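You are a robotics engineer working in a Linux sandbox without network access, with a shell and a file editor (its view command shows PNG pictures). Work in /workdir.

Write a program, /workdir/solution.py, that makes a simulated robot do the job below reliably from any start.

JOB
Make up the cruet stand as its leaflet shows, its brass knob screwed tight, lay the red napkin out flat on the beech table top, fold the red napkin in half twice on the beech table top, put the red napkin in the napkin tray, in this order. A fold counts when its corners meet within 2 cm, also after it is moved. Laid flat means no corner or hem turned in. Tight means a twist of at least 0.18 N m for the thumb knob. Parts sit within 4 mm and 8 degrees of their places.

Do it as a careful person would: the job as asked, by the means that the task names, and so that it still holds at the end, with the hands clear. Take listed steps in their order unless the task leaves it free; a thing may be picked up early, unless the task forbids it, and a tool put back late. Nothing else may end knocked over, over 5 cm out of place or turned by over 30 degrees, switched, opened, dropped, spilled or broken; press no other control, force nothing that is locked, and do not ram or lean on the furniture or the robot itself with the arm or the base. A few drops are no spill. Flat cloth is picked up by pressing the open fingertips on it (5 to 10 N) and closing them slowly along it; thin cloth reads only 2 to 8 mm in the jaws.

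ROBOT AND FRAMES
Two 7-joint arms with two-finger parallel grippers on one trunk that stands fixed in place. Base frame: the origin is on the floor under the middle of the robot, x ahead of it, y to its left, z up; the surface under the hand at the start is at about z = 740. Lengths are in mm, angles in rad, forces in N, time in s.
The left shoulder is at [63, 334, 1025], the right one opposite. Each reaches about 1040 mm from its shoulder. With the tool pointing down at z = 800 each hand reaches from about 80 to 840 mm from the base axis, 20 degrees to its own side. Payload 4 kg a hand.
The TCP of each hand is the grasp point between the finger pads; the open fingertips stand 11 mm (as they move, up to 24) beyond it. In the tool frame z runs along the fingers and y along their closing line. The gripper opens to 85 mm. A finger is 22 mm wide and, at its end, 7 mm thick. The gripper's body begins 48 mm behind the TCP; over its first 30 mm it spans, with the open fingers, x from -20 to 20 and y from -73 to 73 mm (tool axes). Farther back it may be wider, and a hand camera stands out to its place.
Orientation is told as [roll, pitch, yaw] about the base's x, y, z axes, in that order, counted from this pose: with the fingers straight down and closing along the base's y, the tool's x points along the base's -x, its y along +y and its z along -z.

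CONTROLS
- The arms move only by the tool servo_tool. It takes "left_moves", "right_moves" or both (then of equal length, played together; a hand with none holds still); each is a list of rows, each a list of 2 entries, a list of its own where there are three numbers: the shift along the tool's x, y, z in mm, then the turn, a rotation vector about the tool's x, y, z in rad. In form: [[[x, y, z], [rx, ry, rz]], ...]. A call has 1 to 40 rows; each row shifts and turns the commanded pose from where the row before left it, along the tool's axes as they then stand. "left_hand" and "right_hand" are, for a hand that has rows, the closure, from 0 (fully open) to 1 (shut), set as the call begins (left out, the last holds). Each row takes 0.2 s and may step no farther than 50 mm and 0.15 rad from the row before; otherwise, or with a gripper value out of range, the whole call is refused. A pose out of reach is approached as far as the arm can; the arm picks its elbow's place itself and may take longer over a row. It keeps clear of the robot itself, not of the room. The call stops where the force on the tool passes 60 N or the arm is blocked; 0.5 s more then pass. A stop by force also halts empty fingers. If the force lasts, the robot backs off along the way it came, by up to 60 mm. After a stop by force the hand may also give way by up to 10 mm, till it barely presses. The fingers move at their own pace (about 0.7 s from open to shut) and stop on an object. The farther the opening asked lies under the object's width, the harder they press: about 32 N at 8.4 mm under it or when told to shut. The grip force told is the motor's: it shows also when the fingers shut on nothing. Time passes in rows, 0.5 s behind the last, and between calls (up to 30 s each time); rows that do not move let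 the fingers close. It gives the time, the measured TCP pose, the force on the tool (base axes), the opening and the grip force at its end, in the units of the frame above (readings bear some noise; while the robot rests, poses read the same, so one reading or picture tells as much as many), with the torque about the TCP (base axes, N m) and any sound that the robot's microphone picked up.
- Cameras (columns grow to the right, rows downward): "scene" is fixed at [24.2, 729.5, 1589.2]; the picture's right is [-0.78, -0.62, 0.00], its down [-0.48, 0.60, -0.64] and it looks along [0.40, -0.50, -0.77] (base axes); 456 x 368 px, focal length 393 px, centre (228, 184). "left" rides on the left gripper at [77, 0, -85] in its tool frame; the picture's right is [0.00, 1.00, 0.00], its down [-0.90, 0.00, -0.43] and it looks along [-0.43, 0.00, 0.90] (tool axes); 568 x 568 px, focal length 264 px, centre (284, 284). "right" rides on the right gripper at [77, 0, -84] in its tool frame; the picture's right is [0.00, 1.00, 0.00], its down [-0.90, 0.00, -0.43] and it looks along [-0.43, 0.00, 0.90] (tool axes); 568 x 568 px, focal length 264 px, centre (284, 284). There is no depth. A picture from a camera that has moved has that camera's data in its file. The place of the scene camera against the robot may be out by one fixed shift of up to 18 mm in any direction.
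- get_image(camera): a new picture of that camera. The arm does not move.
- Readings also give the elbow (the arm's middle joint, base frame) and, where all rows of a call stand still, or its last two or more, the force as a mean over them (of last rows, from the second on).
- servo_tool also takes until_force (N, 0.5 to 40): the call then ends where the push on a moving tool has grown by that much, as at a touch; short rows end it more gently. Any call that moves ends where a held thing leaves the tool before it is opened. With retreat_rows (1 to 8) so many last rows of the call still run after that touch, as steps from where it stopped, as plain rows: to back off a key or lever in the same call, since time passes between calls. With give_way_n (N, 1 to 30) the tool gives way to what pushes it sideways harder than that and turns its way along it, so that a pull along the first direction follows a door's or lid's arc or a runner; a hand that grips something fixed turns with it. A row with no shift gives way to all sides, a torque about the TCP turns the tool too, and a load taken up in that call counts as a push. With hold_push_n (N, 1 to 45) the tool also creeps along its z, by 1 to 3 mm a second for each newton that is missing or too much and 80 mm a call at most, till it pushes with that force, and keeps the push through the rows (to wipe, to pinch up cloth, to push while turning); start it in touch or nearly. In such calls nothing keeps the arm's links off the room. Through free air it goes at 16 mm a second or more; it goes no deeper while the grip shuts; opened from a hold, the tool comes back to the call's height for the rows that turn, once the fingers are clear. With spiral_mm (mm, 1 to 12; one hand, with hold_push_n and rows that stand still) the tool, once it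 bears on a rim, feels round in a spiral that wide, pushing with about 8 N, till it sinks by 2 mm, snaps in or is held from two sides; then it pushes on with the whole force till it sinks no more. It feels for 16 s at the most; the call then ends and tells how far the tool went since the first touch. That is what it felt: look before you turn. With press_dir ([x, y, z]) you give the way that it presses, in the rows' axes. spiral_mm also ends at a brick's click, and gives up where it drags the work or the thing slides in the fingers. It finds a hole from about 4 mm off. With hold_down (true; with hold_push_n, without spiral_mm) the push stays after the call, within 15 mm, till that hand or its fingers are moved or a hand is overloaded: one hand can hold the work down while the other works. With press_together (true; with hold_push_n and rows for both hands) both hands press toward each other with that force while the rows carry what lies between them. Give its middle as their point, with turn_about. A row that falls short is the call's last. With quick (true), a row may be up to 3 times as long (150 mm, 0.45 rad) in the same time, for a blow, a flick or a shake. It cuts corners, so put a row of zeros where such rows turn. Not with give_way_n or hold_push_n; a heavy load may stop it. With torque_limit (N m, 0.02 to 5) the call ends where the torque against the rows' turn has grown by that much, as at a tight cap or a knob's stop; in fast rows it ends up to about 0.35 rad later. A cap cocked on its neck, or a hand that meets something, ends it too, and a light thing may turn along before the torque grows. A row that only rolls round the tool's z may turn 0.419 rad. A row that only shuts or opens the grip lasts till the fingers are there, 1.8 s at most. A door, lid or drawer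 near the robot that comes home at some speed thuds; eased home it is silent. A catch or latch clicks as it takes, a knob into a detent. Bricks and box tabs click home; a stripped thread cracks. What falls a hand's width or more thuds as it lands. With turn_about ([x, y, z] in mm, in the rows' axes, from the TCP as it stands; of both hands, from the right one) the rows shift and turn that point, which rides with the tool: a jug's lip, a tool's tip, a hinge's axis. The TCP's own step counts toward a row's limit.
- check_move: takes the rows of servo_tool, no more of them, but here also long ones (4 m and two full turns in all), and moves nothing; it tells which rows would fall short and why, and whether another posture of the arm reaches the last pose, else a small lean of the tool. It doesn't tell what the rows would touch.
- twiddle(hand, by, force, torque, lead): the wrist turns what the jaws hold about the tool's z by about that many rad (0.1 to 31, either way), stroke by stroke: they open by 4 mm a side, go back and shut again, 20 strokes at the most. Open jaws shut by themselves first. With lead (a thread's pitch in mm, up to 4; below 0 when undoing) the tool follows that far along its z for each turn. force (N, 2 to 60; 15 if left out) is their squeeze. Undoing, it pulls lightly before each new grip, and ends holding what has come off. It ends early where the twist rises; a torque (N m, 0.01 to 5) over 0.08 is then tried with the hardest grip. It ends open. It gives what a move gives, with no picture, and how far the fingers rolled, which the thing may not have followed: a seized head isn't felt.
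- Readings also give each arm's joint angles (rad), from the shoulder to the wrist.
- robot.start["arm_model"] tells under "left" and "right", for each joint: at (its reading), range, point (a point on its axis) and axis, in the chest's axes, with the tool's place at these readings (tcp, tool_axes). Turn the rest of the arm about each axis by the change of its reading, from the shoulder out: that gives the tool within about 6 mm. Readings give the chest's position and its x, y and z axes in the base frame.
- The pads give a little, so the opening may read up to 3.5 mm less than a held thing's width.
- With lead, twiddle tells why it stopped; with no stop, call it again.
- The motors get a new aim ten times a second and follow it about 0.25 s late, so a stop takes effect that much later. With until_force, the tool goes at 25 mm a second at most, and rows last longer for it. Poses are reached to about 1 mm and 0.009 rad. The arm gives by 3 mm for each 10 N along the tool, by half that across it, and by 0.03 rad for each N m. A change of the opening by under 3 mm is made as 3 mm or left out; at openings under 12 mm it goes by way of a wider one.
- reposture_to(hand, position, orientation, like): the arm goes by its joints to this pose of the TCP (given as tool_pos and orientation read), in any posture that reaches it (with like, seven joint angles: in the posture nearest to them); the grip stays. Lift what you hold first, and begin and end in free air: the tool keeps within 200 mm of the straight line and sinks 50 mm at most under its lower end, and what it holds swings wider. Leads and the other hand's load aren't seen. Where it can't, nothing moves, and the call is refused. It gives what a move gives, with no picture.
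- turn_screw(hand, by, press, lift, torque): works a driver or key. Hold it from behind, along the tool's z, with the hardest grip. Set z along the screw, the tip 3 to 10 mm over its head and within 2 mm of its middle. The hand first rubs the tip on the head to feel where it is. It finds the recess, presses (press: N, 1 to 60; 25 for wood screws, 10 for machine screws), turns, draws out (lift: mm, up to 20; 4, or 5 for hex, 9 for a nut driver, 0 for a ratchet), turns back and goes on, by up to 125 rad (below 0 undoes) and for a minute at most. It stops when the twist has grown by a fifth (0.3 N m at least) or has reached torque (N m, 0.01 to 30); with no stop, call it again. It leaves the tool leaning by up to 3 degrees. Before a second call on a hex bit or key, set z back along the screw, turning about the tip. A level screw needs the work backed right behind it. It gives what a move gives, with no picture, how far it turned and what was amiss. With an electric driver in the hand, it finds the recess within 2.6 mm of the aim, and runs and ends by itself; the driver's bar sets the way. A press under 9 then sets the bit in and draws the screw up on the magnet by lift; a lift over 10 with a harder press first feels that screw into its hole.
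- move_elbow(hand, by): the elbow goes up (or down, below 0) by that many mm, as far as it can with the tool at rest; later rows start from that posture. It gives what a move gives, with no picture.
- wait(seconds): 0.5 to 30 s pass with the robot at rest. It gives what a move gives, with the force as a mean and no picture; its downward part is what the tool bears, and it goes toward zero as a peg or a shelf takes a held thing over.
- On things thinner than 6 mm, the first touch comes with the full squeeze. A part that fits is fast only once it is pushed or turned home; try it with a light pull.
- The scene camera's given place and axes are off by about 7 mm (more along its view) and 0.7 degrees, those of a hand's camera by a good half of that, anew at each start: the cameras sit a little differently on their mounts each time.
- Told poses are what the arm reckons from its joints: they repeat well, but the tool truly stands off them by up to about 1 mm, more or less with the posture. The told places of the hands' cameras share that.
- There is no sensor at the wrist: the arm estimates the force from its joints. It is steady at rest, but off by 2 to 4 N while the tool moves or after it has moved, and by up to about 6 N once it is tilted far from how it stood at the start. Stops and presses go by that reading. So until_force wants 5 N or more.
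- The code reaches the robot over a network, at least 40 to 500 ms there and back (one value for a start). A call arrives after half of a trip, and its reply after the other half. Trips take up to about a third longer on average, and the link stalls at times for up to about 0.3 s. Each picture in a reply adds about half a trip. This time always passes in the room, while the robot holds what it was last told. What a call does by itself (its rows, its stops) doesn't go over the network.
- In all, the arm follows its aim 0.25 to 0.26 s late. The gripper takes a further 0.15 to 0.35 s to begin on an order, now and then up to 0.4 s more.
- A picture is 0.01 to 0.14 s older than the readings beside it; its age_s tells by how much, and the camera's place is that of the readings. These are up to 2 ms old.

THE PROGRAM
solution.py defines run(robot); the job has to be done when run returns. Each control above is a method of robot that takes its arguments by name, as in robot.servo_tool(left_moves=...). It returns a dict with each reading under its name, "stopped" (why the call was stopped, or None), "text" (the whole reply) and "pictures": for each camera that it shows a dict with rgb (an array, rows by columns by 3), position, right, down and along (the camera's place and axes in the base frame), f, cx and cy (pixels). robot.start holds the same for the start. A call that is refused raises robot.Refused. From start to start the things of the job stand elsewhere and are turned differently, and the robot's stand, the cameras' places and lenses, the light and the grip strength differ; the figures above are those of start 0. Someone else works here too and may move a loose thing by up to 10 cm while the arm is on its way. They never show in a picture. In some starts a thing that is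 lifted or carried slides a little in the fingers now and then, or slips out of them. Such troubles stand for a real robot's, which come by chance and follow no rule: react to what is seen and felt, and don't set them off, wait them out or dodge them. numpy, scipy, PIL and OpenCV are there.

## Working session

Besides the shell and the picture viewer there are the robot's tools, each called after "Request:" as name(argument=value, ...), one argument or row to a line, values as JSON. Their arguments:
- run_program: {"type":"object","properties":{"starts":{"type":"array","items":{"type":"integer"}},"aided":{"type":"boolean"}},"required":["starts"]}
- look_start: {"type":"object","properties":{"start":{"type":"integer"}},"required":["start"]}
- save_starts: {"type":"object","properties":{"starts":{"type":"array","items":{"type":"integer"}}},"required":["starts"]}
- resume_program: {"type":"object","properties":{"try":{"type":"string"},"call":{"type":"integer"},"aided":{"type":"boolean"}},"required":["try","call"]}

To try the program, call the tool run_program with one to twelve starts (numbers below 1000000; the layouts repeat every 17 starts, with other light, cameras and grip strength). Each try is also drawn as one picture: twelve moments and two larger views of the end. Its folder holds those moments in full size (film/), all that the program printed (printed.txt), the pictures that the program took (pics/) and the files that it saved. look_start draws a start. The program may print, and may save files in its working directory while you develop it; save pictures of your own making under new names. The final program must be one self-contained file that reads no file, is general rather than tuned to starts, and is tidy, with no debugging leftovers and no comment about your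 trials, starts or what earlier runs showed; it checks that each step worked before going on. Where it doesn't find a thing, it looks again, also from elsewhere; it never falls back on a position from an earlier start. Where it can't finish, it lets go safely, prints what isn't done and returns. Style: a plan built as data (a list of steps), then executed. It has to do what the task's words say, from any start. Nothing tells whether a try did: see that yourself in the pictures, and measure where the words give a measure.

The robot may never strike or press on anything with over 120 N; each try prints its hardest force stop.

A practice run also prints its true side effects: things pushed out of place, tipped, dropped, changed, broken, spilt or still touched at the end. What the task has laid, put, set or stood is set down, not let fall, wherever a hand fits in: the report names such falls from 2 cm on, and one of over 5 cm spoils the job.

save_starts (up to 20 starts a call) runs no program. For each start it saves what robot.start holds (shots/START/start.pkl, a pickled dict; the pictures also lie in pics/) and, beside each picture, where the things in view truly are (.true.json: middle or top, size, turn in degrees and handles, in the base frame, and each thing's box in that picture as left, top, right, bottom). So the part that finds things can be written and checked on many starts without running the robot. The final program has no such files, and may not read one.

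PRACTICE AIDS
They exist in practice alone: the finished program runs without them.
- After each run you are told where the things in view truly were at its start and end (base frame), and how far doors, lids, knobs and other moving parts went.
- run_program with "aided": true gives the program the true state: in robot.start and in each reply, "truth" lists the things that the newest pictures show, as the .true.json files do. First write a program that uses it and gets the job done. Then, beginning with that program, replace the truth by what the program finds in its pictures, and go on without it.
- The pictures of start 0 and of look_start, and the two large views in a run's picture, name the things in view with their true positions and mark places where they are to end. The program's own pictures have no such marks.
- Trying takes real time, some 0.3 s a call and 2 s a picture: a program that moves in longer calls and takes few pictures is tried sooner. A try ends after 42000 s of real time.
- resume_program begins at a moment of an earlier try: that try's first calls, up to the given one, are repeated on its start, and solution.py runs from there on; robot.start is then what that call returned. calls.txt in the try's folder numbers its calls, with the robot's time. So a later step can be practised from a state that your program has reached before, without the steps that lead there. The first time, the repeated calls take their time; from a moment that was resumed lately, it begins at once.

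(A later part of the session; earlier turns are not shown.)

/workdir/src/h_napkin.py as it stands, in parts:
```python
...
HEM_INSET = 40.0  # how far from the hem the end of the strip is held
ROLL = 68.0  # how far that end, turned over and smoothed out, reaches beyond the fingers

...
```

```bash
cd /workdir && cat src/g_hands.py src/y_plan.py src/z_dev.py && cat mk.sh && cat exp/loop.py exp/dv2.py
```

```text
# ---------------------------------------------------------------- handling cloth

SIDES = {"left": 1, "right": -1}
AHEAD, LEFTWARD = np.eye(3)[:2]


def tips_at(point, axes, opening=0.0):
    """The pose that puts the fingertips at a point."""
    return np.asarray(point, float) - axes[:, 2] * tip_reach(opening), axes


def stance(anchors, outward, axes, inner, outer, height=0.0, tilt=0.0):
    """Poses and opening that put the pads so far outward of {hand: anchor}, the outer finger raised by a tilt."""
    opening, lean = outer - inner, turn(across(outward) * -tilt)
    offset = outward * (inner + opening / 2 * np.cos(tilt)) + UP * (height + (opening / 2 + 7) * abs(np.sin(tilt)))
    return {h: tips_at(point + offset, lean @ axes[h], opening) for h, point in anchors.items()}, opening


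def crosswise(points, way):
    """The direction from the right hand's point to the left one's, and the one square to it that is nearest to `way`."""
    line = unit(at(points["left"] - points["right"], 0))
    return line, across(line) * np.sign(across(line) @ way)


def facing(line, turns):
    """Tool axes for both hands on a line from the right one to the left, each with its own yaw and lean along it."""
    return {hand: down(bearing(line) + yaw, lean, bearing(line)) for hand, (yaw, lean) in zip(HANDS, turns)}


ALONG = (np.pi / 2, 0), (np.pi / 2, 0)
WRISTS_APART = (np.pi, -0.09), (0, 0.14)


class ClothHands:
    """The ways in which the fingers take, carry and let go of cloth."""

    def __init__(self, place):
        self.place, self.body = place, place.body
        self.holding = ()

    def tips(self, hand):
        position, axes = self.body.pose(hand)
        return position + axes[:, 2] * tip_reach(self.body.width(hand))

    def reaching(self, hand, point, axes, opening=0.0):
        """The pose with the fingertips at a point, leaned as far as it takes to reach there."""
        axes = self.body.leaning(hand, tips_at(point, axes, opening)[0], axes, 0.985)
        return tips_at(point, axes, opening)

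    def level_axes(self, hand, point, closing):
        """Tool axes that close along a level direction, leaned about it as far as it takes to reach a point."""
        arm = self.body.arms[hand]
        outward = across(closing) * np.sign(across(closing) @ (point - arm.shoulder))
        leaned = [down(bearing(outward), lean) for lean in np.arange(0, 0.8, 0.04)]
        return next((axes for axes in leaned if arm.stretch(*tips_at(point + 50 * UP, axes)) < 0.98), leaned[-1])

    def empty(self, hands):
        return [hand for hand in hands if self.body.width(hand) < 0.2]

    def check_hold(self):
        for hand in self.empty(self.holding):
            raise Failed(f"the napkin is not in the {hand} hand")

    def lead(self, points, axes, step=20.0, **options):
        """Move the shut fingertips of one hand or both straight to {hand: point}, keeping hold of the cloth."""
        poses = {h: self.reaching(h, p, axes[h]) for h, p in points.items()}
        for _ in range(2):
            touched = self.body.move(poses, step, **options)
            self.check_hold()
            if touched or not self.body.now["stopped"]:
                break
        return touched

    def carry(self, middle, line, span, height, step=20.0, turns=ALONG, lean=np.zeros(3), **options):
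        """Bring both hands onto a line, so high above the table."""
        points = {hand: at(middle + sign * span / 2 * line, TABLE + height) for hand, sign in SIDES.items()}
        return self.lead(points, {h: turn(lean) @ axes for h, axes in facing(line, turns).items()}, step, **options)

    def tauten(self, middle, height, widest):
        """Draw the hands apart till the cloth between them is straight, and tell their distance."""
        span = 0.0
        for _ in range(3):
            touched = self.carry(middle, LEFTWARD, widest, height, 10, until_force=5)
            before, span = span, apart(*map(self.tips, HANDS))
            if not touched or span - before < 15:
                break
        DEV(self, f"taut{span:.0f}", 2)
        return span - 8

    def hover(self, poses, opening):
        """Bring the hands, from their own sides, over some poses, and tell what they see from there."""
        middle = np.mean([p for p, _ in poses.values()], 0)
        for hand, (position, axes) in sorted(poses.items(), reverse=True):
            self.place.travel(hand, at(position + 50 * unit(position - middle), CLEAR), axes, opening=opening)
        self.assume({h: self.reaching(h, at(p, TABLE + 70), r) for h, (p, r) in poses.items()}, opening)
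        return {hand: self.place.look(hand) for hand in poses}

    def descend(self, poses, opening):
        self.assume(poses, opening, 30)
        for hand, pose in poses.items():
            self.body.settle(hand, *pose, 1.0)

    def assume(self, poses, opening, step=45.0):
        self.body.move(poses, step, opening=dict.fromkeys(poses, opening))

    def bear(self, stances, force):
        """Press down on the cloth in the first stance, and keep pressing while the fingers go through the others."""
        body = self.body
        for (last, _), (poses, opening) in zip([stances[0], *stances], stances):
            rows = 7 if poses is last else 3
            body.play({h: [(at(p, body.aim[h][0][2] + min(p[2] - last[h][0][2], 0)), r)] * rows for h, (p, r) in poses.items()},
                      dict.fromkeys(poses, opening), hold_push_n=force)
            body.aim.update({hand: body.pose(hand) for hand in poses})
            DEV(self, f"w{opening:.0f}", 3)

    def squeeze(self, hands, **options):
        """Fingers that met thin cloth may rest on it lightly: ease them and shut again till they press."""
        body = self.body
        for _ in range(3):
            light = {h: body.width(h) + 2.5 for h in hands if body.now[h + "_grip_force"] < 16 and not self.empty([h])}
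            for openings in (light, dict.fromkeys(light, 0)) if light else ():
                body.play({hand: [body.aim[hand]] for hand in light}, openings, **options)

    def pinch(self, cloth, points, closing, axes, opening=48):
        """Gather the cloth at {hand: point} between the fingertips; a hand that misses tries again farther in."""
        poses, _ = stance({h: p + 8 * UP for h, p in points.items()}, closing, axes, -opening / 2, opening / 2)
        views = self.hover(poses, opening)
        poses = {h: (p + cloth.shift_in(views[h], p), r) for h, (p, r) in poses.items()}
        self.descend(poses, opening)
        self.holding = tuple(points)
        for force in (6.5, 8, 10):
            self.bear([(poses, opening), (poses, 0)], force)
            self.squeeze(poses)
            thick = [hand for hand in poses if self.body.width(hand) > 3.2]
            if thick:
                self.rise(thick, 16)
            poses = {h: (p + 7 * unit(at(cloth.middle - p, 0)), r) for h, (p, r) in poses.items() if self.body.width(h) < 0.6}
            if not poses:
                return
            log(">>   missed", *poses)
            self.rise(poses, 14)
            self.assume({h: (p + 6 * UP, r) for h, (p, r) in poses.items()}, opening)
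            self.assume(poses, opening)
        raise Failed("the fingers do not get hold of the napkin")

    def set_down(self, middle, way, span, beyond=(0, 0, 0, 0, 0)):
        """Land two pinched corners, coming from so far beyond and moving inward, so that their tips trail out."""
        line = across(way) * np.sign(across(way)[1])
        for along, height, wider in zip(beyond, (27, 18, 9, 4, 4), (4, -14, -30, -26, 0)):
            self.carry(middle + along * way, line, span + wider, height, 8)
        DEV(self, "laid", 2)
        self.unpinch(line)

    def unpinch(self, line):
        """Press both pinches on the table and open them outward, which draws their ridges flat."""
        poses, self.holding = dict(self.body.aim), ()
        self.bear([({h: (p + SIDES[h] * opening / 2 * line, r) for h, (p, r) in poses.items()}, opening)
                   for opening in (0, 18, 36, 52)], 6)
        DEV(self, "unpinched", 2)
        self.rise(poses)

    def stroke(self, pins, outward, axes):
        """Pin the cloth at {hand: point} with one finger, brush it outward with the other, and pat it down."""
        stances = [stance(pins, outward, axes, 0, w, tilt=lift / (w + 7))
                   for w, lift in ((20, 4), (40, 4), (60, 4), (76, 4), (62, 4), (62, -1))]
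        self.assume(*stance(pins, outward, axes, 0, 20, 35), 12)
        self.assume(*stances[0])
        self.bear(stances, 6)
        DEV(self, "ironed", 2)
        self.rise(pins, 45)

    def rise(self, hands, by=70):
        self.body.move({h: self.reaching(h, self.tips(h) + by * UP, self.body.aim[h][1], self.body.width(h)) for h in hands})

    def rake(self, pins, outward, axes, opening, force):
        """Pin all layers at {hand: point} with one finger, while the other, set a little lower, pushes their edge up to it."""
        stances = [stance(pins, outward, axes, 0, w, tilt=-2 / (w + 7)) for w in np.linspace(opening, 16, 4)]
        self.descend(*stances[0])
        self.bear(stances, force)
        self.holding = tuple(pins)

    def scoop(self, cloth, edges, outward, axes):
        """Take both layers at {hand: point of an edge}, as a ridge between the edge and its first stripe."""
        body, pins, widest = self.body, {}, 0
        for hand, view in self.hover(*stance(edges, outward, axes, -2 * CELL - 6, 8)).items():
            edge = edges[hand] + cloth.shift_in(view, edges[hand])
            stripe = Cloth([view], edge, 110).on_stripe(edge - 2 * CELL * outward, across(outward), 16)
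            bite = max(apart(stripe, edge), 2 * CELL) + 3
            pins[hand], widest = at(edge - bite * outward, TABLE + 11), max(widest, bite + 6)
            log(">>   bite", round(apart(stripe, edge)))
        self.rake(pins, outward, axes, widest, 6)
        heights = {hand: body.pose(hand)[0][2] + 4.5 for hand in edges}
        for _ in range(4):
            lacking = {hand: height - body.pose(hand)[0][2] for hand, height in heights.items()}
            if max(map(abs, lacking.values())) > 0.7:
                body.move({hand: (body.aim[hand][0] + by * UP, None) for hand, by in lacking.items()})
        body.move({h: (body.aim[h][0] - 6.5 * outward, None) for h in edges}, 1.5, opening=dict.fromkeys(edges, 0))
        self.squeeze(edges)
        self.check_hold()
        DEV(self, "scooped")

    def clasp(self, cloth, hand, spine, outward, axes):
        """Take the folded napkin by the faces of its spine, stood up between the fingers."""
        view = self.hover(*stance({hand: spine}, outward, {hand: axes}, -29, 8))[hand]
        spine = spine + cloth.shift_in(view, spine)
        spine = Cloth([view], spine, 110, LYING + 6).edge(spine - 25 * outward, outward)
        self.rake({hand: at(spine - 29 * outward, TABLE + 16)}, outward, {hand: axes}, 39, 10)
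        position, axes = self.body.aim[hand]
        self.bear([({hand: (position - 5 * outward, axes)}, 0)], 5)
        self.squeeze([hand])
        DEV(self, "clasped")

    def release(self, ahead):
        """Open the fingers without pushing on the cloth behind them, and rise."""
        hands, self.holding = self.holding, ()
        self.assume(*stance({h: self.tips(h) for h in hands}, ahead, {h: self.body.aim[h][1] for h in hands}, -6, 34))
        self.rise(hands, 80)

    def unroll(self, ahead, line, axes):
        """Let go of an end that was turned over, push its roll ahead and stroke it flat, last along the hem."""
        held, self.holding = {hand: at(self.tips(hand), TABLE + 12) for hand in HANDS}, ()
        for inner, outer, height in ((0, 30, 4), (20, 60, 0), (20, 60, 35)):
            self.assume(*stance(held, ahead, axes, inner, outer, height), 6)
        DEV(self, "brushed", 2)
        self.stroke({hand: point - 20 * ahead for hand, point in held.items()}, ahead, axes)
        self.stroke({hand: point - 14 * ahead + 22 * line for hand, point in held.items()}, ahead, axes)

    def part(self):
        """Raise both hands off the cloth and draw each to its own side."""
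        body = self.body
        here = {hand: body.aim[hand][0] for hand in HANDS}
        if apart(*here.values()) < 330:
            away = unit(at(here["left"] - here["right"], 0))
            for rise, spread in ((CLEAR + 20, 20 * away), (CLEAR + 60, 40 * away + [0, 110, 0])):
                goals = {h: at(here[h] + s * spread, max(here[h][2], rise)) for h, s in SIDES.items()}
                body.move({h: (p, body.leaning(h, p, body.aim[h][1], 0.985)) for h, p in goals.items()})


# ---------------------------------------------------------------- the plan

Step = collections.namedtuple("Step", "name action let_go back", defaults=[0])
TRIES = 5


def make_plan(cruet, napkin):
    """The steps in their order, each with its way to free the hands and how many steps to go back after a failure."""
    def fitting(shape):
        return functools.partial(cruet.fit, shape)

    def checking(length, width):
        return functools.partial(napkin.check_shape, length, width)

    return [Step("find the cruet stand and its parts", cruet.survey, cruet.let_go),
            Step("put the post over the rod", fitting(POST), cruet.let_go),
            Step("start the knob on the thread", cruet.start_knob, cruet.let_go),
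            Step("screw the knob down", cruet.tighten_knob, cruet.let_go),
            Step("bring the wells within reach", cruet.bring_stand_in_reach, cruet.let_go),
            *(Step(f"put the {shape.name} in its well", fitting(shape), cruet.let_go) for shape in BOTTLES),
            Step("make room on the beech top", cruet.clear_stand_away, cruet.let_go),
            Step("make sure the knob is tight", cruet.tighten_knob, cruet.let_go),
            Step("check the cruet stand", cruet.check, cruet.let_go),
            Step("find the tray and the basket", napkin.survey, napkin.let_go),
            Step("lay the napkin out flat", napkin.lay_flat, napkin.let_go),
            Step("fold the napkin in half", napkin.fold_once, napkin.let_go, back=1),
            Step("check the first fold", checking(SIDE, HALF), napkin.let_go, back=2),
            Step("fold the napkin in half again", napkin.fold_twice, napkin.let_go, back=1),
            Step("check the second fold", checking(HALF, HALF), napkin.let_go, back=4),
            Step("put the napkin in the tray", napkin.stow, napkin.let_go, back=1),
            Step("check the napkin in the tray", napkin.check_tray, napkin.let_go, back=6)]


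def carry_out(step):
    """Do a step and tell whether it worked; if it did not, the hands are freed."""
    try:
        log("== STEP", step.name, _n[0])
        step.action()
        return True
    except Failed as trouble:
        print(f"Trouble with '{step.name}': {trouble}")
        log("!! FAILED", step.name, _n[0], trouble)
    try:
        step.let_go()
    except Failed as trouble:
        print(f"Trouble while letting go: {trouble}")
        log("!! LETGO", trouble)
    return False


def execute(plan, index=0):
    failures = collections.Counter()
    while index < len(plan):
        step = plan[index]
        if carry_out(step):
            index += 1
            continue
        failures[step.name] += 1
        if failures[step.name] >= TRIES:
            print("Not done:", "; ".join(left.name for left in plan[index:]))
            return
        index -= step.back
    print("All steps are done.")


def run(robot):
    place = Workplace(robot)
    cruet = Cruet(place)
    execute(make_plan(cruet, Napkin(place, cruet)))

# ---- development aids
import time as _time, json as _json, pickle as _pickle, os as _os
_call=Body.call
_n=[0]
def log(*a):
    with open('log.txt','a') as f: _print(*a,file=f)
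import builtins as _b
_print=_b.print
def _logged(self,control,**a):
    t=_time.time(); r=_call(self,control,**a); _n[0]+=1
    hs=[h for h in HANDS if h+'_moves' in a or a.get('hand')==h]
    if control=='get_image':
        if SAVE_PICS:
            c=dict(r['pictures'][a['camera']]); c['png']=cv2.imencode('.jpg',c.pop('rgb'),[cv2.IMWRITE_JPEG_QUALITY,93,cv2.IMWRITE_JPEG_SAMPLING_FACTOR,cv2.IMWRITE_JPEG_SAMPLING_FACTOR_444])[1]
            with open('data.pkl','ab') as f: _pickle.dump(dict(n=_n[0],cam=a['camera'],pic=c,truth=r.get('truth'),tag=TAG[0],now={k:v for k,v in self.now.items() if k.startswith(('left_','right_'))}),f)
        n=[t for t in (r.get('truth') or []) if t['name']=='red napkin']
        if DEV_LOG: log(f'#{_n[0]}   pic',a['camera'],*([n[0].get('own_corners'),n[0].get('lies_open')] if n else []))
        return r
    extra={k:str(v)[:150] for k,v in r.items() if not k.startswith(('left_','right_','chest','left joints','right joints','stopped')) and k not in('text','truth','pictures','time_s')}
    if DEV_LOG and 'time_s' in r: log(f"#{_n[0]} {r['time_s']} {control[:5]}",*[f"{h[0].upper()}{len(a.get(h+'_moves',[]))} {np.round(r[h+'_tool_pos'],1).tolist()} {np.round(r[h+'_orientation'],2).tolist()} q{np.round(r[h+'_joint angles'][3:],1).tolist()} F{np.round(r[h+'_wrist_force']).astype(int).tolist()} w{r[h+'_grip_width']} g{r[h+'_grip_force']}" for h in hs],(r['stopped'] or '')[:75],f'[{_time.time()-t:.0f}s]',extra or '')
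    return r
DEV_LOG=True
SAVE_PICS=True
TAG=['']
Body.call=_logged
_init=Body.__init__
def _init2(self,robot):
    if 'arm_model' not in robot.start:
        robot.start['arm_model']=_pickle.load(open('/workdir/shots/0/start.pkl','rb'))['arm_model']
    if 'left_tool_pos' not in robot.start: robot.start.update(robot.wait(seconds=0.5))
    _init(self,robot)
Body.__init__=_init2
def thing(b,name):
    for t in b.now.get('truth') or []:
        if t['name']==name and 'centre' in t: return t
def pic(b,c): return b.call('get_image',camera=c)['pictures'][c]
def DEV(*a): pass
#!/bin/bash
cd /workdir; (cat src/[a-y]_*.py src/z_dev.py; echo "S=${S:-0}"; cat "$@") > solution.py; python3 -m py_compile solution.py
VERB[0]=2
DEVCAMS.update(scooped='l',lifted='l',down='l',brushed='l',ironed='l')
T0=_time.time(); CAP=45*60
_lg=Body.call
def _capped(self,control,**a):
    if _time.time()-T0>CAP: log('!! TIME CAP'); raise SystemExit
    return _lg(self,control,**a)
Body.call=_capped
TRIES=3
def pairs(C):
    return min(max(np.linalg.norm(C[a]-C[b]),np.linalg.norm(C[c]-C[d])) for a,b,c,d in ((0,1,3,2),(0,3,1,2)))
def attempt(nk,name,f):
    def g():
        try: f()
        except (Failed,SystemExit): raise
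        except Exception:
            import traceback; log('!! EXC',traceback.format_exc()); raise Failed('exception')
    ok=carry_out(Step(name,g,nk.let_go)); log(f'>> == {name}: {ok} call {_n[0]} real {(_time.time()-T0)/60:.0f} min'); return ok
def closeups(nk,tag,top=True):
    TAG[0]=tag
    for h in HANDS: nk.place.look(h)
    TAG[0]=''
def packet_views(nk,tag,h):
    cl=nk.cloth; a,l=cl.directions(); out=unit(a+l); c=cl.corner(l,a); TAG[0]=tag; R=down(bearing(-out)); b=nk.body
    try:
        nk.place.park('right' if h=='left' else 'left'); nk.place.travel(h,at(c-77*out,CLEAR),R,opening=85)
        for d in (77,25):
            p=at(c-d*out,800)
            if clearance(p,R,85,nk.obstacles())>8: b.go(h,p,b.leaning(h,p,R,0.985)); nk.place.look(h)
        nk.hands.rise([h],110)
    except Failed as e: log('!! views',e)
    TAG[0]=''
def rounds(nk):
    b=nk.body
    while True:
        if not attempt(nk,'flat',nk.lay_flat): continue
        if not attempt(nk,'fold1',lambda:(nk.fold_once(),closeups(nk,'strip'))): continue
        for _ in range(2):
            attempt(nk,'check1',lambda:nk.check_shape(SIDE,HALF)); g=pairs(corners(b)); log('>> RESULT1',round(g))
            ok=g<=24 and attempt(nk,'fold2',lambda:(nk.fold_twice(),closeups(nk,'packet')))
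            if ok or g>24: break
        if not ok: continue
        attempt(nk,'check2',lambda:(nk.check_shape(HALF,HALF),packet_views(nk,'packet_top','left'))); g=spread(corners(b)); log('>> RESULT2',g)
        if g>50: continue
        nk.place.park('left')
        if not attempt(nk,'stow',nk.stow): continue
        attempt(nk,'check3',lambda:(nk.check_tray(),packet_views(nk,'tray_top','right'))); log('>> RESULT3',spread(corners(b)))
        nk.place.withdraw('right')
def run(robot):
    place=Workplace(robot); cruet=Cruet(place); nk=Napkin(place,cruet); plan=make_plan(cruet,nk)
    execute(plan[:[s.name for s in plan].index('lay the napkin out flat')]); log(f'>> == cruet done {len(cruet.fitted)} real {(_time.time()-T0)/60:.0f} min')
    if nk.spot is not None: rounds(nk)
# dev hooks for the integrated program
VERB=[1]
KN2={}
def nap(b):
    t=thing(b,'red napkin')
    if t: KN2['n']=t
    return KN2.get('n')
def corners(b): return np.array(nap(b)['own_corners'])
_s=[0]
def save(im,name):
    _s[0]+=1; cv2.imwrite(f's{_s[0]:02d}_{name}.png',im[:,:,::-1])
def snap(b,name,cam='scene',c=(520,60)):
    p=pic(b,cam); im=p['rgb']
    if cam=='scene':
        v=at(c,830)-p['position']; u=int(p['cx']+p['f']*(v@p['right'])/(v@p['along'])); w=int(p['cy']+p['f']*(v@p['down'])/(v@p['along']))
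        im=cv2.resize(cv2.copyMakeBorder(im,130,130,130,130,0)[w:w+260,u:u+260],(520,520),interpolation=cv2.INTER_CUBIC)
    save(im,name)
_vinit=View.__init__
def _v2(self,picture,*a): _vinit(self,picture,*a); self.rgb=np.ascontiguousarray(picture['rgb'])
View.__init__=_v2
def spread(C): return int(max(np.linalg.norm(p-q) for p in C for q in C))
def brief(C):
    I=lambda v:np.round(v).astype(int).tolist()
    if spread(C)<75:
        o=np.argsort(C[:,2]); H=C*[1,1,0]
        return 'order',''.join(map(str,o)),I(C[o[0]]),I(C[o[1:]]-C[o[0]]),'SPREAD',spread(C),spread(H)
    for a,b,c,d in ((0,1,3,2),(0,3,1,2)):
        if max(np.linalg.norm(C[a]-C[b]),np.linalg.norm(C[c]-C[d]))<75:
            out=[]
            for i,j in sorted(((a,b),(c,d)),key=lambda p:-C[p[0]][1]):
                if C[i][2]>C[j][2]: i,j=j,i
                out+=[f'{i}{j}',I(C[i]),I(C[j]-C[i])]
            return out
    return (I(C),)
def shot(nk,cl,name,marks=(),half=260,c=None):
    b=nk.body; c=nk.spot+[30,0,0] if c is None else c; g=(np.arange(400)-199.5)*half/200
    P=mesh(c[0]-g,c[1]-g,cl.level); im=np.zeros((400,400,3),np.uint8)
    for v in cl.views[::-1]:
        px=v.project(P).astype(np.float32); m=v.sees(P)>0.5
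        im[m]=cv2.remap(v.rgb,px[...,0],px[...,1],cv2.INTER_CUBIC)[m]
    uv=lambda k:(int(200+(c[1]-k[1])*200/half),int(200+(c[0]-k[0])*200/half))
    C=corners(b); pk=cl.peaks()
    for i,k in enumerate(C): cv2.circle(im,uv(k),2,(0,255,255),-1); cv2.putText(im,str(i),(uv(k)[0]+4,uv(k)[1]-4),0,.45,(0,255,255),1)
    for k in marks: cv2.drawMarker(im,uv(k),(0,255,0),cv2.MARKER_CROSS,12,2)
    for p in pk: cv2.putText(im,f'{p.likeness*10:.0f}',uv(p.point-18*p.inward),0,.5,(255,255,255),2)
    cv2.putText(im,f"{_os.path.basename(_os.getcwd())[-8:]} #{_n[0]} {nap(b)['lies_open']} a{cl.area/SIDE**2:.2f}",(4,392),0,.55,(0,255,0),2)
    save(im,name); log(f'>> {name} call',_n[0],'t',b.now['time_s'],'open',nap(b)['lies_open'],'area',round(cl.area/SIDE**2,3),*brief(C))
def keep(nk):
    w,c=nk.place,nk.cruet
    _pickle.dump(dict(eyes={h:(e.mount,e.beech) for h,e in w.eyes.items()},table=dict(w.table.__dict__),stand=(c.stand.middle,c.stand.angle,c.stand.tints),board=c.board,
       boxes=[(x.middle,x.angle) for x in (nk.tray,nk.basket)],spot=nk.spot),open('state.pkl','wb'))
DEVCAMS={}
def DEV(o,tag,level=1,cloth=None,points=None):
    if cloth is not None:
        keep(o); return shot(o,cloth,tag,list((points or {}).values()),*((130,cloth.middle) if cloth.area<0.33*SIDE**2 and tag!='look' else ()))
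    if not hasattr(o,'body'): return log('>>  ',tag)
    b=o.body
    if level>VERB[0] and tag not in DEVCAMS: return log('>>  ',tag) if level<3 else None
    for h in DEVCAMS.get(tag,''): snap(b,tag+h,{'l':'left','r':'right','s':'scene'}[h])
    if not DEVCAMS.get(tag): pic(b,'scene')
    C=corners(b); hs=getattr(o,'hands',o)
    log(f'>>   {tag:8s} #{_n[0]}',*brief(C),'tips',[(hs.tips(h).round().astype(int).tolist(),b.width(h)) for h in HANDS])
def resumed(robot,run):
    import glob
    w=Workplace(robot); st=_pickle.load(open(glob.glob(f'/workdir/runs/{run}*/state.pkl')[0],'rb'))
    for h,(m,be) in st['eyes'].items(): w.eyes[h].mount,w.eyes[h].beech=m,be
    w.table=Table.__new__(Table); w.table.__dict__.update(st['table'])
    c=Cruet(w); c.stand=Stand(*st['stand']); c.board=st['board']; c.fitted=list(SHAPES)
    nk=Napkin(w,c); w.body.heeds_losses=False
    if 'boxes' in st: nk.tray,nk.basket=[Box(k,*a) for k,a in zip((TRAY,BASKET),st['boxes'])]; nk.spot=st['spot']
    return nk,w.body
def oblique(nk,name,p,frm,h='right',dist=150,lean=0.8):
    """view of point p from the side `frm` (bearing)"""
    b=nk.body; R=down(frm,-lean); cam=at(p+dist*heading(frm),TABLE+135); pos=cam-R@np.array([77,0,-85.])
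    nk.place.travel(h,pos,down(frm),opening=85); b.go(h,at(pos,pos[2]+30),R); v=nk.place.look(h); u=v.project(at(p,748)).astype(int)
    im=cv2.copyMakeBorder(v.rgb,100,100,100,100,0)[u[1]+20:u[1]+180,u[0]+20:u[0]+180]; save(cv2.resize(im,(400,400),interpolation=cv2.INTER_CUBIC),name)
    b.go(h,at(pos,900),down(frm))
```

```bash
cd /workdir && sed -i 's/^ROLL = 68.0/ROLL = 62.0/' src/h_napkin.py && S=0 ./mk.sh exp/dv2.py exp/loop.py && cat src/f_cloth.py src/a_core.py
```

```text
# ---------------------------------------------------------------- seeing the napkin

SIDE, CELL, LYING = 318.0, 19.7, TABLE + 1
Peak = collections.namedtuple("Peak", "point inward likeness")


def across(way):
    """The level direction to the left of another."""
    return np.cross(UP, unit(at(way, 0)))


def disc(radius):
    return cv2.getStructuringElement(cv2.MORPH_ELLIPSE, (2 * radius + 1,) * 2)


class Cloth:
    """The napkin as some views show it: mapped from straight above, a millimetre to a cell."""

    def __init__(self, views, middle, half=330, level=LYING, least=2500):
        self.views, self.level = views, level
        self.origin = at(middle, level) - [half, half, 0]
        self.plane = self.origin + mesh(np.arange(2 * half), np.arange(2 * half), 0)
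        red = (mean_tint(views, "red", self.plane) > 0).astype(np.uint8)
        labels, count = ndimage.label(cv2.morphologyEx(red, cv2.MORPH_CLOSE, disc(9)))
        sizes = np.bincount(labels.ravel(), minlength=2)[1:]
        if sizes.max() < least:
            raise Failed("the napkin was not found")
        self.mask = ndimage.binary_fill_holes(labels == sizes.argmax() + 1)
        self.area, self.middle = float(self.mask.sum()), self.plane[self.mask].mean(0)
        border = max(cv2.findContours(self.mask.astype(np.uint8), cv2.RETR_EXTERNAL, cv2.CHAIN_APPROX_NONE)[0], key=len)
        self.outline = self.plane[border[:, 0, 1], border[:, 0, 0]]

    def covers(self, points):
        return pick(self.mask.astype(np.float32), (points - self.origin)[..., 1::-1]) > 0.5

    def is_whole(self):
        """Whether the views reach beyond the outline all round."""
        beyond = self.outline + 12 * np.array([unit(way) for way in self.outline - self.middle])
        return np.mean(sum(view.sees(beyond) for view in self.views) < 0.5) < 0.02

    def shift_in(self, view, near):
        """How far off a later, closer view has the cloth around a point."""
        points = at(near, self.level) + mesh(*[np.arange(-70, 71, 2)] * 2, 0).reshape(-1, 3)
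        points = points[np.all([view.sees(points + 7 * way) > 0.9 for way in ring(4)], 0)]
        seen = Cloth([view], near, 110, self.level, 600).covers(points)
        shifts = mesh(*[np.arange(-9, 10)] * 2, 0).reshape(-1, 3)
        misses = [np.mean(seen != self.covers(points - shift)) + 0.0012 * np.linalg.norm(shift) for shift in shifts]
        if min(misses) > 0.5 * seen.mean():
            raise Failed("the napkin is no longer where it was")
        return shifts[np.argmin(misses)]

    def directions(self):
        """The two directions of its edges that are nearest to ahead and to the left."""
        angle = np.radians(cv2.minAreaRect(self.outline[:, :2].astype(np.float32))[2])
        return heading(wrap(4 * angle) / 4), heading(wrap(4 * angle) / 4 + np.pi / 2)

    def flaws(self, least):
        """The outward directions of those corners of the spread napkin that are rumpled or turned in."""
        sound, first = [peak.point for peak in self.peaks() if peak.likeness > least], bearing(sum(self.directions()))
        ways = [heading(first + quarter * np.pi / 2) for quarter in range(4)]
        return [way for way in ways if all(apart(point, self.tip(way)) > 25 for point in sound)]

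    def paleness(self, points):
        """From 0 on the red ground to 1 on a stripe."""
        seen = sum(view.sees(points) for view in self.views)
        redness = sum(pick(view.colours()[..., 1], view.project(points)) * view.sees(points) for view in self.views)
        return np.clip((0.65 - redness / np.maximum(seen, 1e-3)) / 0.5, 0, 1) * (seen > 0.9) * self.covers(points)

    def on_stripe(self, point, way, reach=24):
        """The nearest point on a stripe that runs about along `way` near a point."""
        offsets = np.arange(-reach, reach + 0.1, 0.5)
        patch = at(point, self.level) + offsets[:, None, None] * across(way) + np.arange(-9, 10)[:, None] * unit(at(way, 0))
        profile = ndimage.gaussian_filter1d(np.median(self.paleness(patch), 1), 5)
        if np.ptp(profile) < 0.2:
            raise Failed("the napkin's middle stripe cannot be made out")
        return at(point, self.level) + offsets[profile.argmax()] * across(way)

    def edge(self, point, way):
        """Where the cloth ends, going from a point on it along `way`."""
        line = at(point, self.level) + np.outer(np.arange(0, 400, 0.5), unit(at(way, 0)))
        return line[np.argmin(self.covers(line))]

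    def tip(self, way):
        """The point of the outline that lies farthest along a direction."""
        return self.outline[np.argmax(self.outline @ way)]

    def corner(self, first, second):
        """Where the two edges meet that face these directions; a curled tip does not count."""
        tip, normals, levels = self.tip(first + second), [], []
        for facing, other in ((first, second), (second, first)):
            lines = tip - np.arange(14, 62, 2)[:, None, None] * other - np.arange(-25, 25, 0.5)[:, None] * facing
            covered = self.covers(lines)
            rim = lines[np.arange(len(lines)), covered.argmax(1)]
            rim = rim[covered.any(1) & ~covered[:, 0] & (sum(view.sees(rim + 4 * facing) for view in self.views) > 0.9)]
            if len(rim) < 10:
                return tip
            slope, level = np.polyfit(rim @ other, rim @ facing, 1)
            normals.append((facing - slope * other)[:2])
            levels.append(level)
        return at(np.linalg.solve(normals, levels), self.level)

    def peaks(self):
        """The jutting points of the outline, each with its likeness to a flat, pointed corner of the napkin."""
        line = ndimage.gaussian_filter1d(self.outline, 2, axis=0, mode="wrap")
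        before, after = np.roll(line, 30, 0) - line, np.roll(line, -30, 0) - line
        sharpness = (before * after).sum(1) / np.linalg.norm(before, axis=1) / np.linalg.norm(after, axis=1)
        sharpness[~self.covers(line + (before + after) / 3)] = -1
        peaks = []
        for index in np.flatnonzero((sharpness == ndimage.maximum_filter1d(sharpness, 50, mode="wrap")) & (sharpness > -0.8)):
            ways = [unit(line[(index + 56 * sign) % len(line)] - line[(index + 12 * sign) % len(line)]) for sign in (1, -1)]
            steps = np.arange(6, 74, 2.0)
            patch = line[index] + steps[:, None, None] * ways[0] + steps[:, None] * ways[1]
            pale, likeness = self.paleness(patch), 0.0
            for first, second in itertools.product(np.arange(30, 46, 2), repeat=2):
                stripes = np.add.outer(np.abs(steps - first) < 3, np.abs(steps - second) < 3)
                likeness = max(likeness, np.corrcoef(stripes.ravel(), pale.ravel() + 1e-6 * stripes.ravel())[0, 1])
            likeness *= self.covers(patch).mean() ** 2 * np.clip(2.5 - 3 * abs(ways[0] @ ways[1]), 0, 1)
            inward, around = unit(before[index] + after[index]), mesh(*[np.arange(-32, 33)] * 2, 0)
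            depths = around[self.covers(line[index] + around)] @ unit(ways[0] + ways[1])
            likeness *= np.interp(np.sum(depths < depths.min() + 10), [190, 240], [1, 0.7])
            peaks.append(Peak(line[index], inward, likeness))
        return peaks

    def top_corner(self, first, second):
        """The top layer's corner that faces two directions, reckoned from the nearest crossing of its stripes."""
        steps = np.arange(0, 115)
        patch = self.corner(first, second) - steps[:, None, None] * first - steps[:, None] * second
        pale = self.paleness(patch)
        arms = np.min([np.roll(ndimage.gaussian_filter(pale, np.roll([5, 2], axis)), shift, axis)
                       for axis in (0, 1) for shift in (-11, 11)], 0) - 0.0015 * np.add.outer(steps, steps)
        if arms[20:95, 20:95].max() < 0.1:
            raise Failed("the top layer's corner does not lie flat")
        point = patch[20:95, 20:95].reshape(-1, 3)[arms[20:95, 20:95].argmax()]
        for way in (first, second):
            point = (self.on_stripe(point + 13 * way, way, 9) + self.on_stripe(point - 13 * way, way, 9)) / 2
        return point + 2 * CELL * sum(unit(self.on_stripe(point + 22 * way, way, 12) - self.on_stripe(point - 14 * way, way, 12))
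                                      for way in (first, second))
"""Cruet stand and napkin: assemble the stand, then spread, fold and stow the napkin."""
import collections
import functools
import itertools

import cv2
import numpy as np
from scipy import ndimage, optimize, spatial
from scipy.spatial.transform import Rotation

HANDS = ("left", "right")
UP = np.array([0.0, 0.0, 1.0])
TOOL_DOWN = np.diag([-1.0, 1.0, -1.0])
STILL = [[0.0, 0.0, 0.0], [0.0, 0.0, 0.0]]
FULL_OPENING = 85.0


class Failed(Exception):
    """A step did not work out; the plan may try it again."""


class OutOfReach(Failed):
    """An arm fell short of a pose."""


# ---------------------------------------------------------------- geometry

def unit(v):
    v = np.asarray(v, float)
    return v / max(np.linalg.norm(v), 1e-9)


def turn(rotvec):
    return Rotation.from_rotvec(rotvec).as_matrix()


def rotvec_of(matrix):
    return Rotation.from_matrix(matrix).as_rotvec()


def wrap(angle):
    return (angle + np.pi) % (2 * np.pi) - np.pi


def heading(angle):
    return np.array([np.cos(angle), np.sin(angle), 0.0])


def bearing(v):
    return float(np.arctan2(v[1], v[0]))


def at(xy, z):
    return np.array([xy[0], xy[1], z], float)


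def apart(a, b):
    return float(np.hypot(a[0] - b[0], a[1] - b[1]))


def down(yaw=0.0, lean=0.0, toward=None):
    """Tool axes: fingers down, camera trailing behind heading `yaw`, tips leaning `toward` a heading."""
    toward = yaw if toward is None else toward
    return turn(np.cross(heading(toward), UP) * lean) @ turn(UP * yaw) @ TOOL_DOWN


def tip_reach(opening):
    """How far the fingertips stand beyond the TCP at this opening."""
    return float(np.interp(opening, [0, 20, 36, 50, 65, 85], [24.0, 23.8, 22.5, 20.5, 17.5, 11.0]))


# ---------------------------------------------------------------- arm model

class Arm:
    """Kinematics of one arm, to foresee what it reaches and how its wrist winds up."""

    def __init__(self, model, chest):
        self.zero = np.array(model["at"])
        self.limit = np.array(model["range"])
        self.points = np.array(model["point"]) + chest
        self.axes = np.array([unit(a) for a in model["axis"]])
        self.tcp = np.array(model["tcp"]) + chest
        self.tool = Rotation.from_matrix(np.array(model["tool_axes"]).T).as_matrix()
        self.shoulder = self.points[1]

    def forward(self, q):
        spins = turn(self.axes * (q - self.zero)[:, None])
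        rot, shift, points, axes = np.eye(3), np.zeros(3), [], []
        for spin, point, axis in zip(spins, self.points, self.axes):
            points.append(rot @ point + shift)
            axes.append(rot @ axis)
            shift = shift + rot @ (point - spin @ point)
            rot = rot @ spin
        return rot @ self.tcp + shift, rot @ self.tool, np.array(points), np.array(axes)

    def follow(self, q, poses):
        """Joint angles after tracking these poses with an endless last joint, and the worst miss in mm."""
        q, worst = np.array(q, float), 0.0
        low, high = self.limit[:6, 0] + 0.05, self.limit[:6, 1] - 0.05
        low[3] = 0.25
        for position, axes in poses:
            for _ in range(8):
                p, r, points, joints = self.forward(q)
                error = np.r_[(position - p) / 300, rotvec_of(axes @ r.T)]
                if np.linalg.norm(error) < 0.004:
                    break
                jac = np.vstack([np.cross(joints, p - points).T / 300, joints.T])
                ease = np.r_[np.clip(np.minimum(q[:6] - low, high - q[:6]) / 0.3, 0.15, 1), 1]
                step = ease * (jac.T @ np.linalg.solve(jac * ease @ jac.T + 2e-3 * np.eye(6), error))
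                q += step / max(1.0, np.abs(step).max() / 0.4)
                q[:6] = np.clip(q[:6], low, high)
            worst = max(worst, 300 * np.linalg.norm(error))
        return q, worst

    def stretch(self, position, axes):
        """Share of the arm's length that it takes to put the wrist behind this pose."""
        hand = np.linalg.norm(self.tcp - self.points[5])
        length = np.linalg.norm(self.points[3] - self.points[1]) + np.linalg.norm(self.points[5] - self.points[3])
        return np.linalg.norm(position - hand * axes[:, 2] - self.shoulder) / length


# ---------------------------------------------------------------- motion

def glide(start, end, count, spin=0):
    """Poses on the straight way from one pose to another, with `spin` more full turns of the wrist."""
    swing = rotvec_of(start[1].T @ end[1])
    return [(start[0] + (end[0] - start[0]) * t, start[1] @ turn(swing * t) @ turn(UP * 2 * np.pi * spin * t))
            for t in np.arange(1, count + 1) / count]


def rows_along(start, path):
    """The servo rows that lead from a pose through these others."""
    return [[(r.T @ (position - p)).tolist(), rotvec_of(r.T @ axes).tolist()]
            for (p, r), (position, axes) in zip([start, *path], path)]


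def rows_needed(start, end, step, spin=0, swing=0.14):
    twist = rotvec_of(start[1].T @ end[1])
    angle = np.hypot(np.linalg.norm(twist[:2]), twist[2] + 2 * np.pi * spin)
    if spin:
        angle += np.linalg.norm(twist[:2])
    return int(max(1, np.ceil(np.linalg.norm(end[0] - start[0]) / step), np.ceil(angle / swing)))


class Body:
    """The robot's two hands: readings, the poses last commanded, and moves in the base frame."""

    def __init__(self, robot):
        self.robot = robot
        self.now = dict(robot.start)
        chest = np.array(self.now["chest position"], float)
        self.arms = {h: Arm(robot.start["arm_model"][h], chest) for h in HANDS}
        self.aim = {h: self.pose(h) for h in HANDS}
        self.first_joints = {h: self.joints(h) for h in HANDS}
        self.heeds_losses = True

    def pose(self, hand):
        axes = Rotation.from_euler("xyz", self.now[hand + "_orientation"]).as_matrix() @ TOOL_DOWN
        return np.array(self.now[hand + "_tool_pos"], float), axes

    def width(self, hand):
        return self.now[hand + "_grip_width"]

    def force(self, hand):
        return np.array(self.now[hand + "_wrist_force"], float)

    def joints(self, hand):
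        return np.array(self.now[hand + "_joint angles"], float)

    def call(self, control, **arguments):
        try:
            reply = getattr(self.robot, control)(**arguments)
        except self.robot.Refused as refusal:
            raise Failed(f"{control} was refused: {refusal}") from refusal
        self.now.update(reply)
        return reply

    def play(self, paths, opening=None, **options):
        """Lead the hands through these poses, one a row. Tells whether an awaited touch ended the move."""
        for hand, width in (opening or {}).items():
            options[hand + "_hand"] = float(np.clip(1 - width / FULL_OPENING, 0, 1))
        total = len(next(iter(paths.values())))
        for first in range(0, total, 40):
            moves = {}
            for hand, path in paths.items():
                moves[hand + "_moves"] = rows_along(self.aim[hand], path[first:first + 40])
                self.aim[hand] = path[first:first + 40][-1]
            reply = self.call("servo_tool", **moves, **options)
            stopped = reply["stopped"]
            for hand in paths:
                (p, r), (aim_p, aim_r) = self.pose(hand), self.aim[hand]
                miss = max(np.linalg.norm(p - aim_p), 100 * np.linalg.norm(rotvec_of(r.T @ aim_r)))
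                if stopped or miss > 2.5:
                    self.aim[hand] = (p, r)
                if miss > 10 and not stopped and any(hand in key and "out of reach" in key for key in reply):
                    raise OutOfReach(f"the {hand} hand cannot reach {np.round(aim_p)}")
            if stopped and ("spiral_mm" in options or "until_force" in options and "changed by" in stopped):
                return True
            if stopped and (self.heeds_losses or "left the tool" not in stopped):
                raise Failed(stopped)
        return False

    def reaches(self, hand, poses):
        """Ask the robot whether the hand gets through these poses from where it is."""
        reply = self.robot.check_move(**{hand + "_moves": rows_along(self.aim[hand], poses)})
        return "fall short" not in reply["text"]

    def untangle(self, hand, position, axes):
        """Bring an arm with a joint at its end into a pose by its joints, in a posture like its first."""
        self.call("reposture_to", hand=hand, position=position.tolist(), like=[*self.first_joints[hand][:6].tolist(), 0],
                  orientation=Rotation.from_matrix(axes @ TOOL_DOWN).as_euler("xyz").tolist())
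        self.aim[hand] = self.pose(hand)

    def foresee(self, hand, poses):
        """Joint angles and worst miss if the hand went through these poses by the short way."""
        way, last = [], self.aim[hand]
        for pose in poses:
            way += glide(last, pose, rows_needed(last, pose, 80, swing=0.35))
            last = pose
        return self.arms[hand].follow(self.joints(hand), way)

    def move(self, goals, step=45.0, swing=0.14, unwind=False, then=(), **options):
        """Move hands straight to {hand: (position, axes)}; with `unwind` the wrist may go the long way round."""
        goals = {h: (np.array(p, float), self.aim[h][1] if r is None else r) for h, (p, r) in goals.items()}
        spins = dict.fromkeys(goals, 0)
        if unwind:
            for hand, goal in goals.items():
                joints = np.array([self.foresee(hand, [goal, *then][:n + 1])[0] for n in range(len(then) + 1)])
                winding = joints[:, 6] + 0.85 * joints[:, 4]
                middle = (winding.max() + winding.min()) / 2
                if np.abs(joints[:, 6]).max() > 2.6 and abs(middle) > np.pi + 0.2:
                    arm = self.arms[hand]
                    spins[hand] = -int(np.sign(middle) * np.sign(arm.axes[6] @ arm.tool[:, 2]))
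        count = max(rows_needed(self.aim[h], g, step, spins[h], swing) for h, g in goals.items())
        return self.play({h: glide(self.aim[h], g, count, spins[h]) for h, g in goals.items()}, **options)

    def go(self, hand, position, axes=None, opening=None, **options):
        opening = None if opening is None else {hand: opening}
        return self.move({hand: (position, axes)}, opening=opening, **options)

    def shift(self, hand, by, **options):
        return self.go(hand, self.aim[hand][0] + np.array(by, float), **options)

    def jaws(self, hand, opening, rows=1, **options):
        return self.play({hand: [self.aim[hand]] * rows}, {hand: opening}, **options)

    def leaning(self, hand, position, axes, most=0.97):
        """These axes, with the fingers leaned away from the shoulder as far as it takes to reach a position."""
        arm = self.arms[hand]
        hinge = np.cross(heading(bearing(position - arm.shoulder)), UP)
        leaned = [turn(hinge * lean) @ axes for lean in np.arange(0, 0.9, 0.04)]
        return next((r for r in leaned if arm.stretch(position, r) < most), leaned[-1])

    def settle(self, hand, position, axes, within=0.6):
        """Trim the commanded pose till the measured one is where it should be."""
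        for _ in range(4):
            p, r = self.pose(hand)
            if np.linalg.norm(position - p) < within and np.linalg.norm(rotvec_of(r.T @ axes)) < 0.008:
                break
            aim_p, aim_r = self.aim[hand]
            self.go(hand, aim_p + 0.8 * (position - p), turn(0.8 * rotvec_of(axes @ r.T)) @ aim_r)
```

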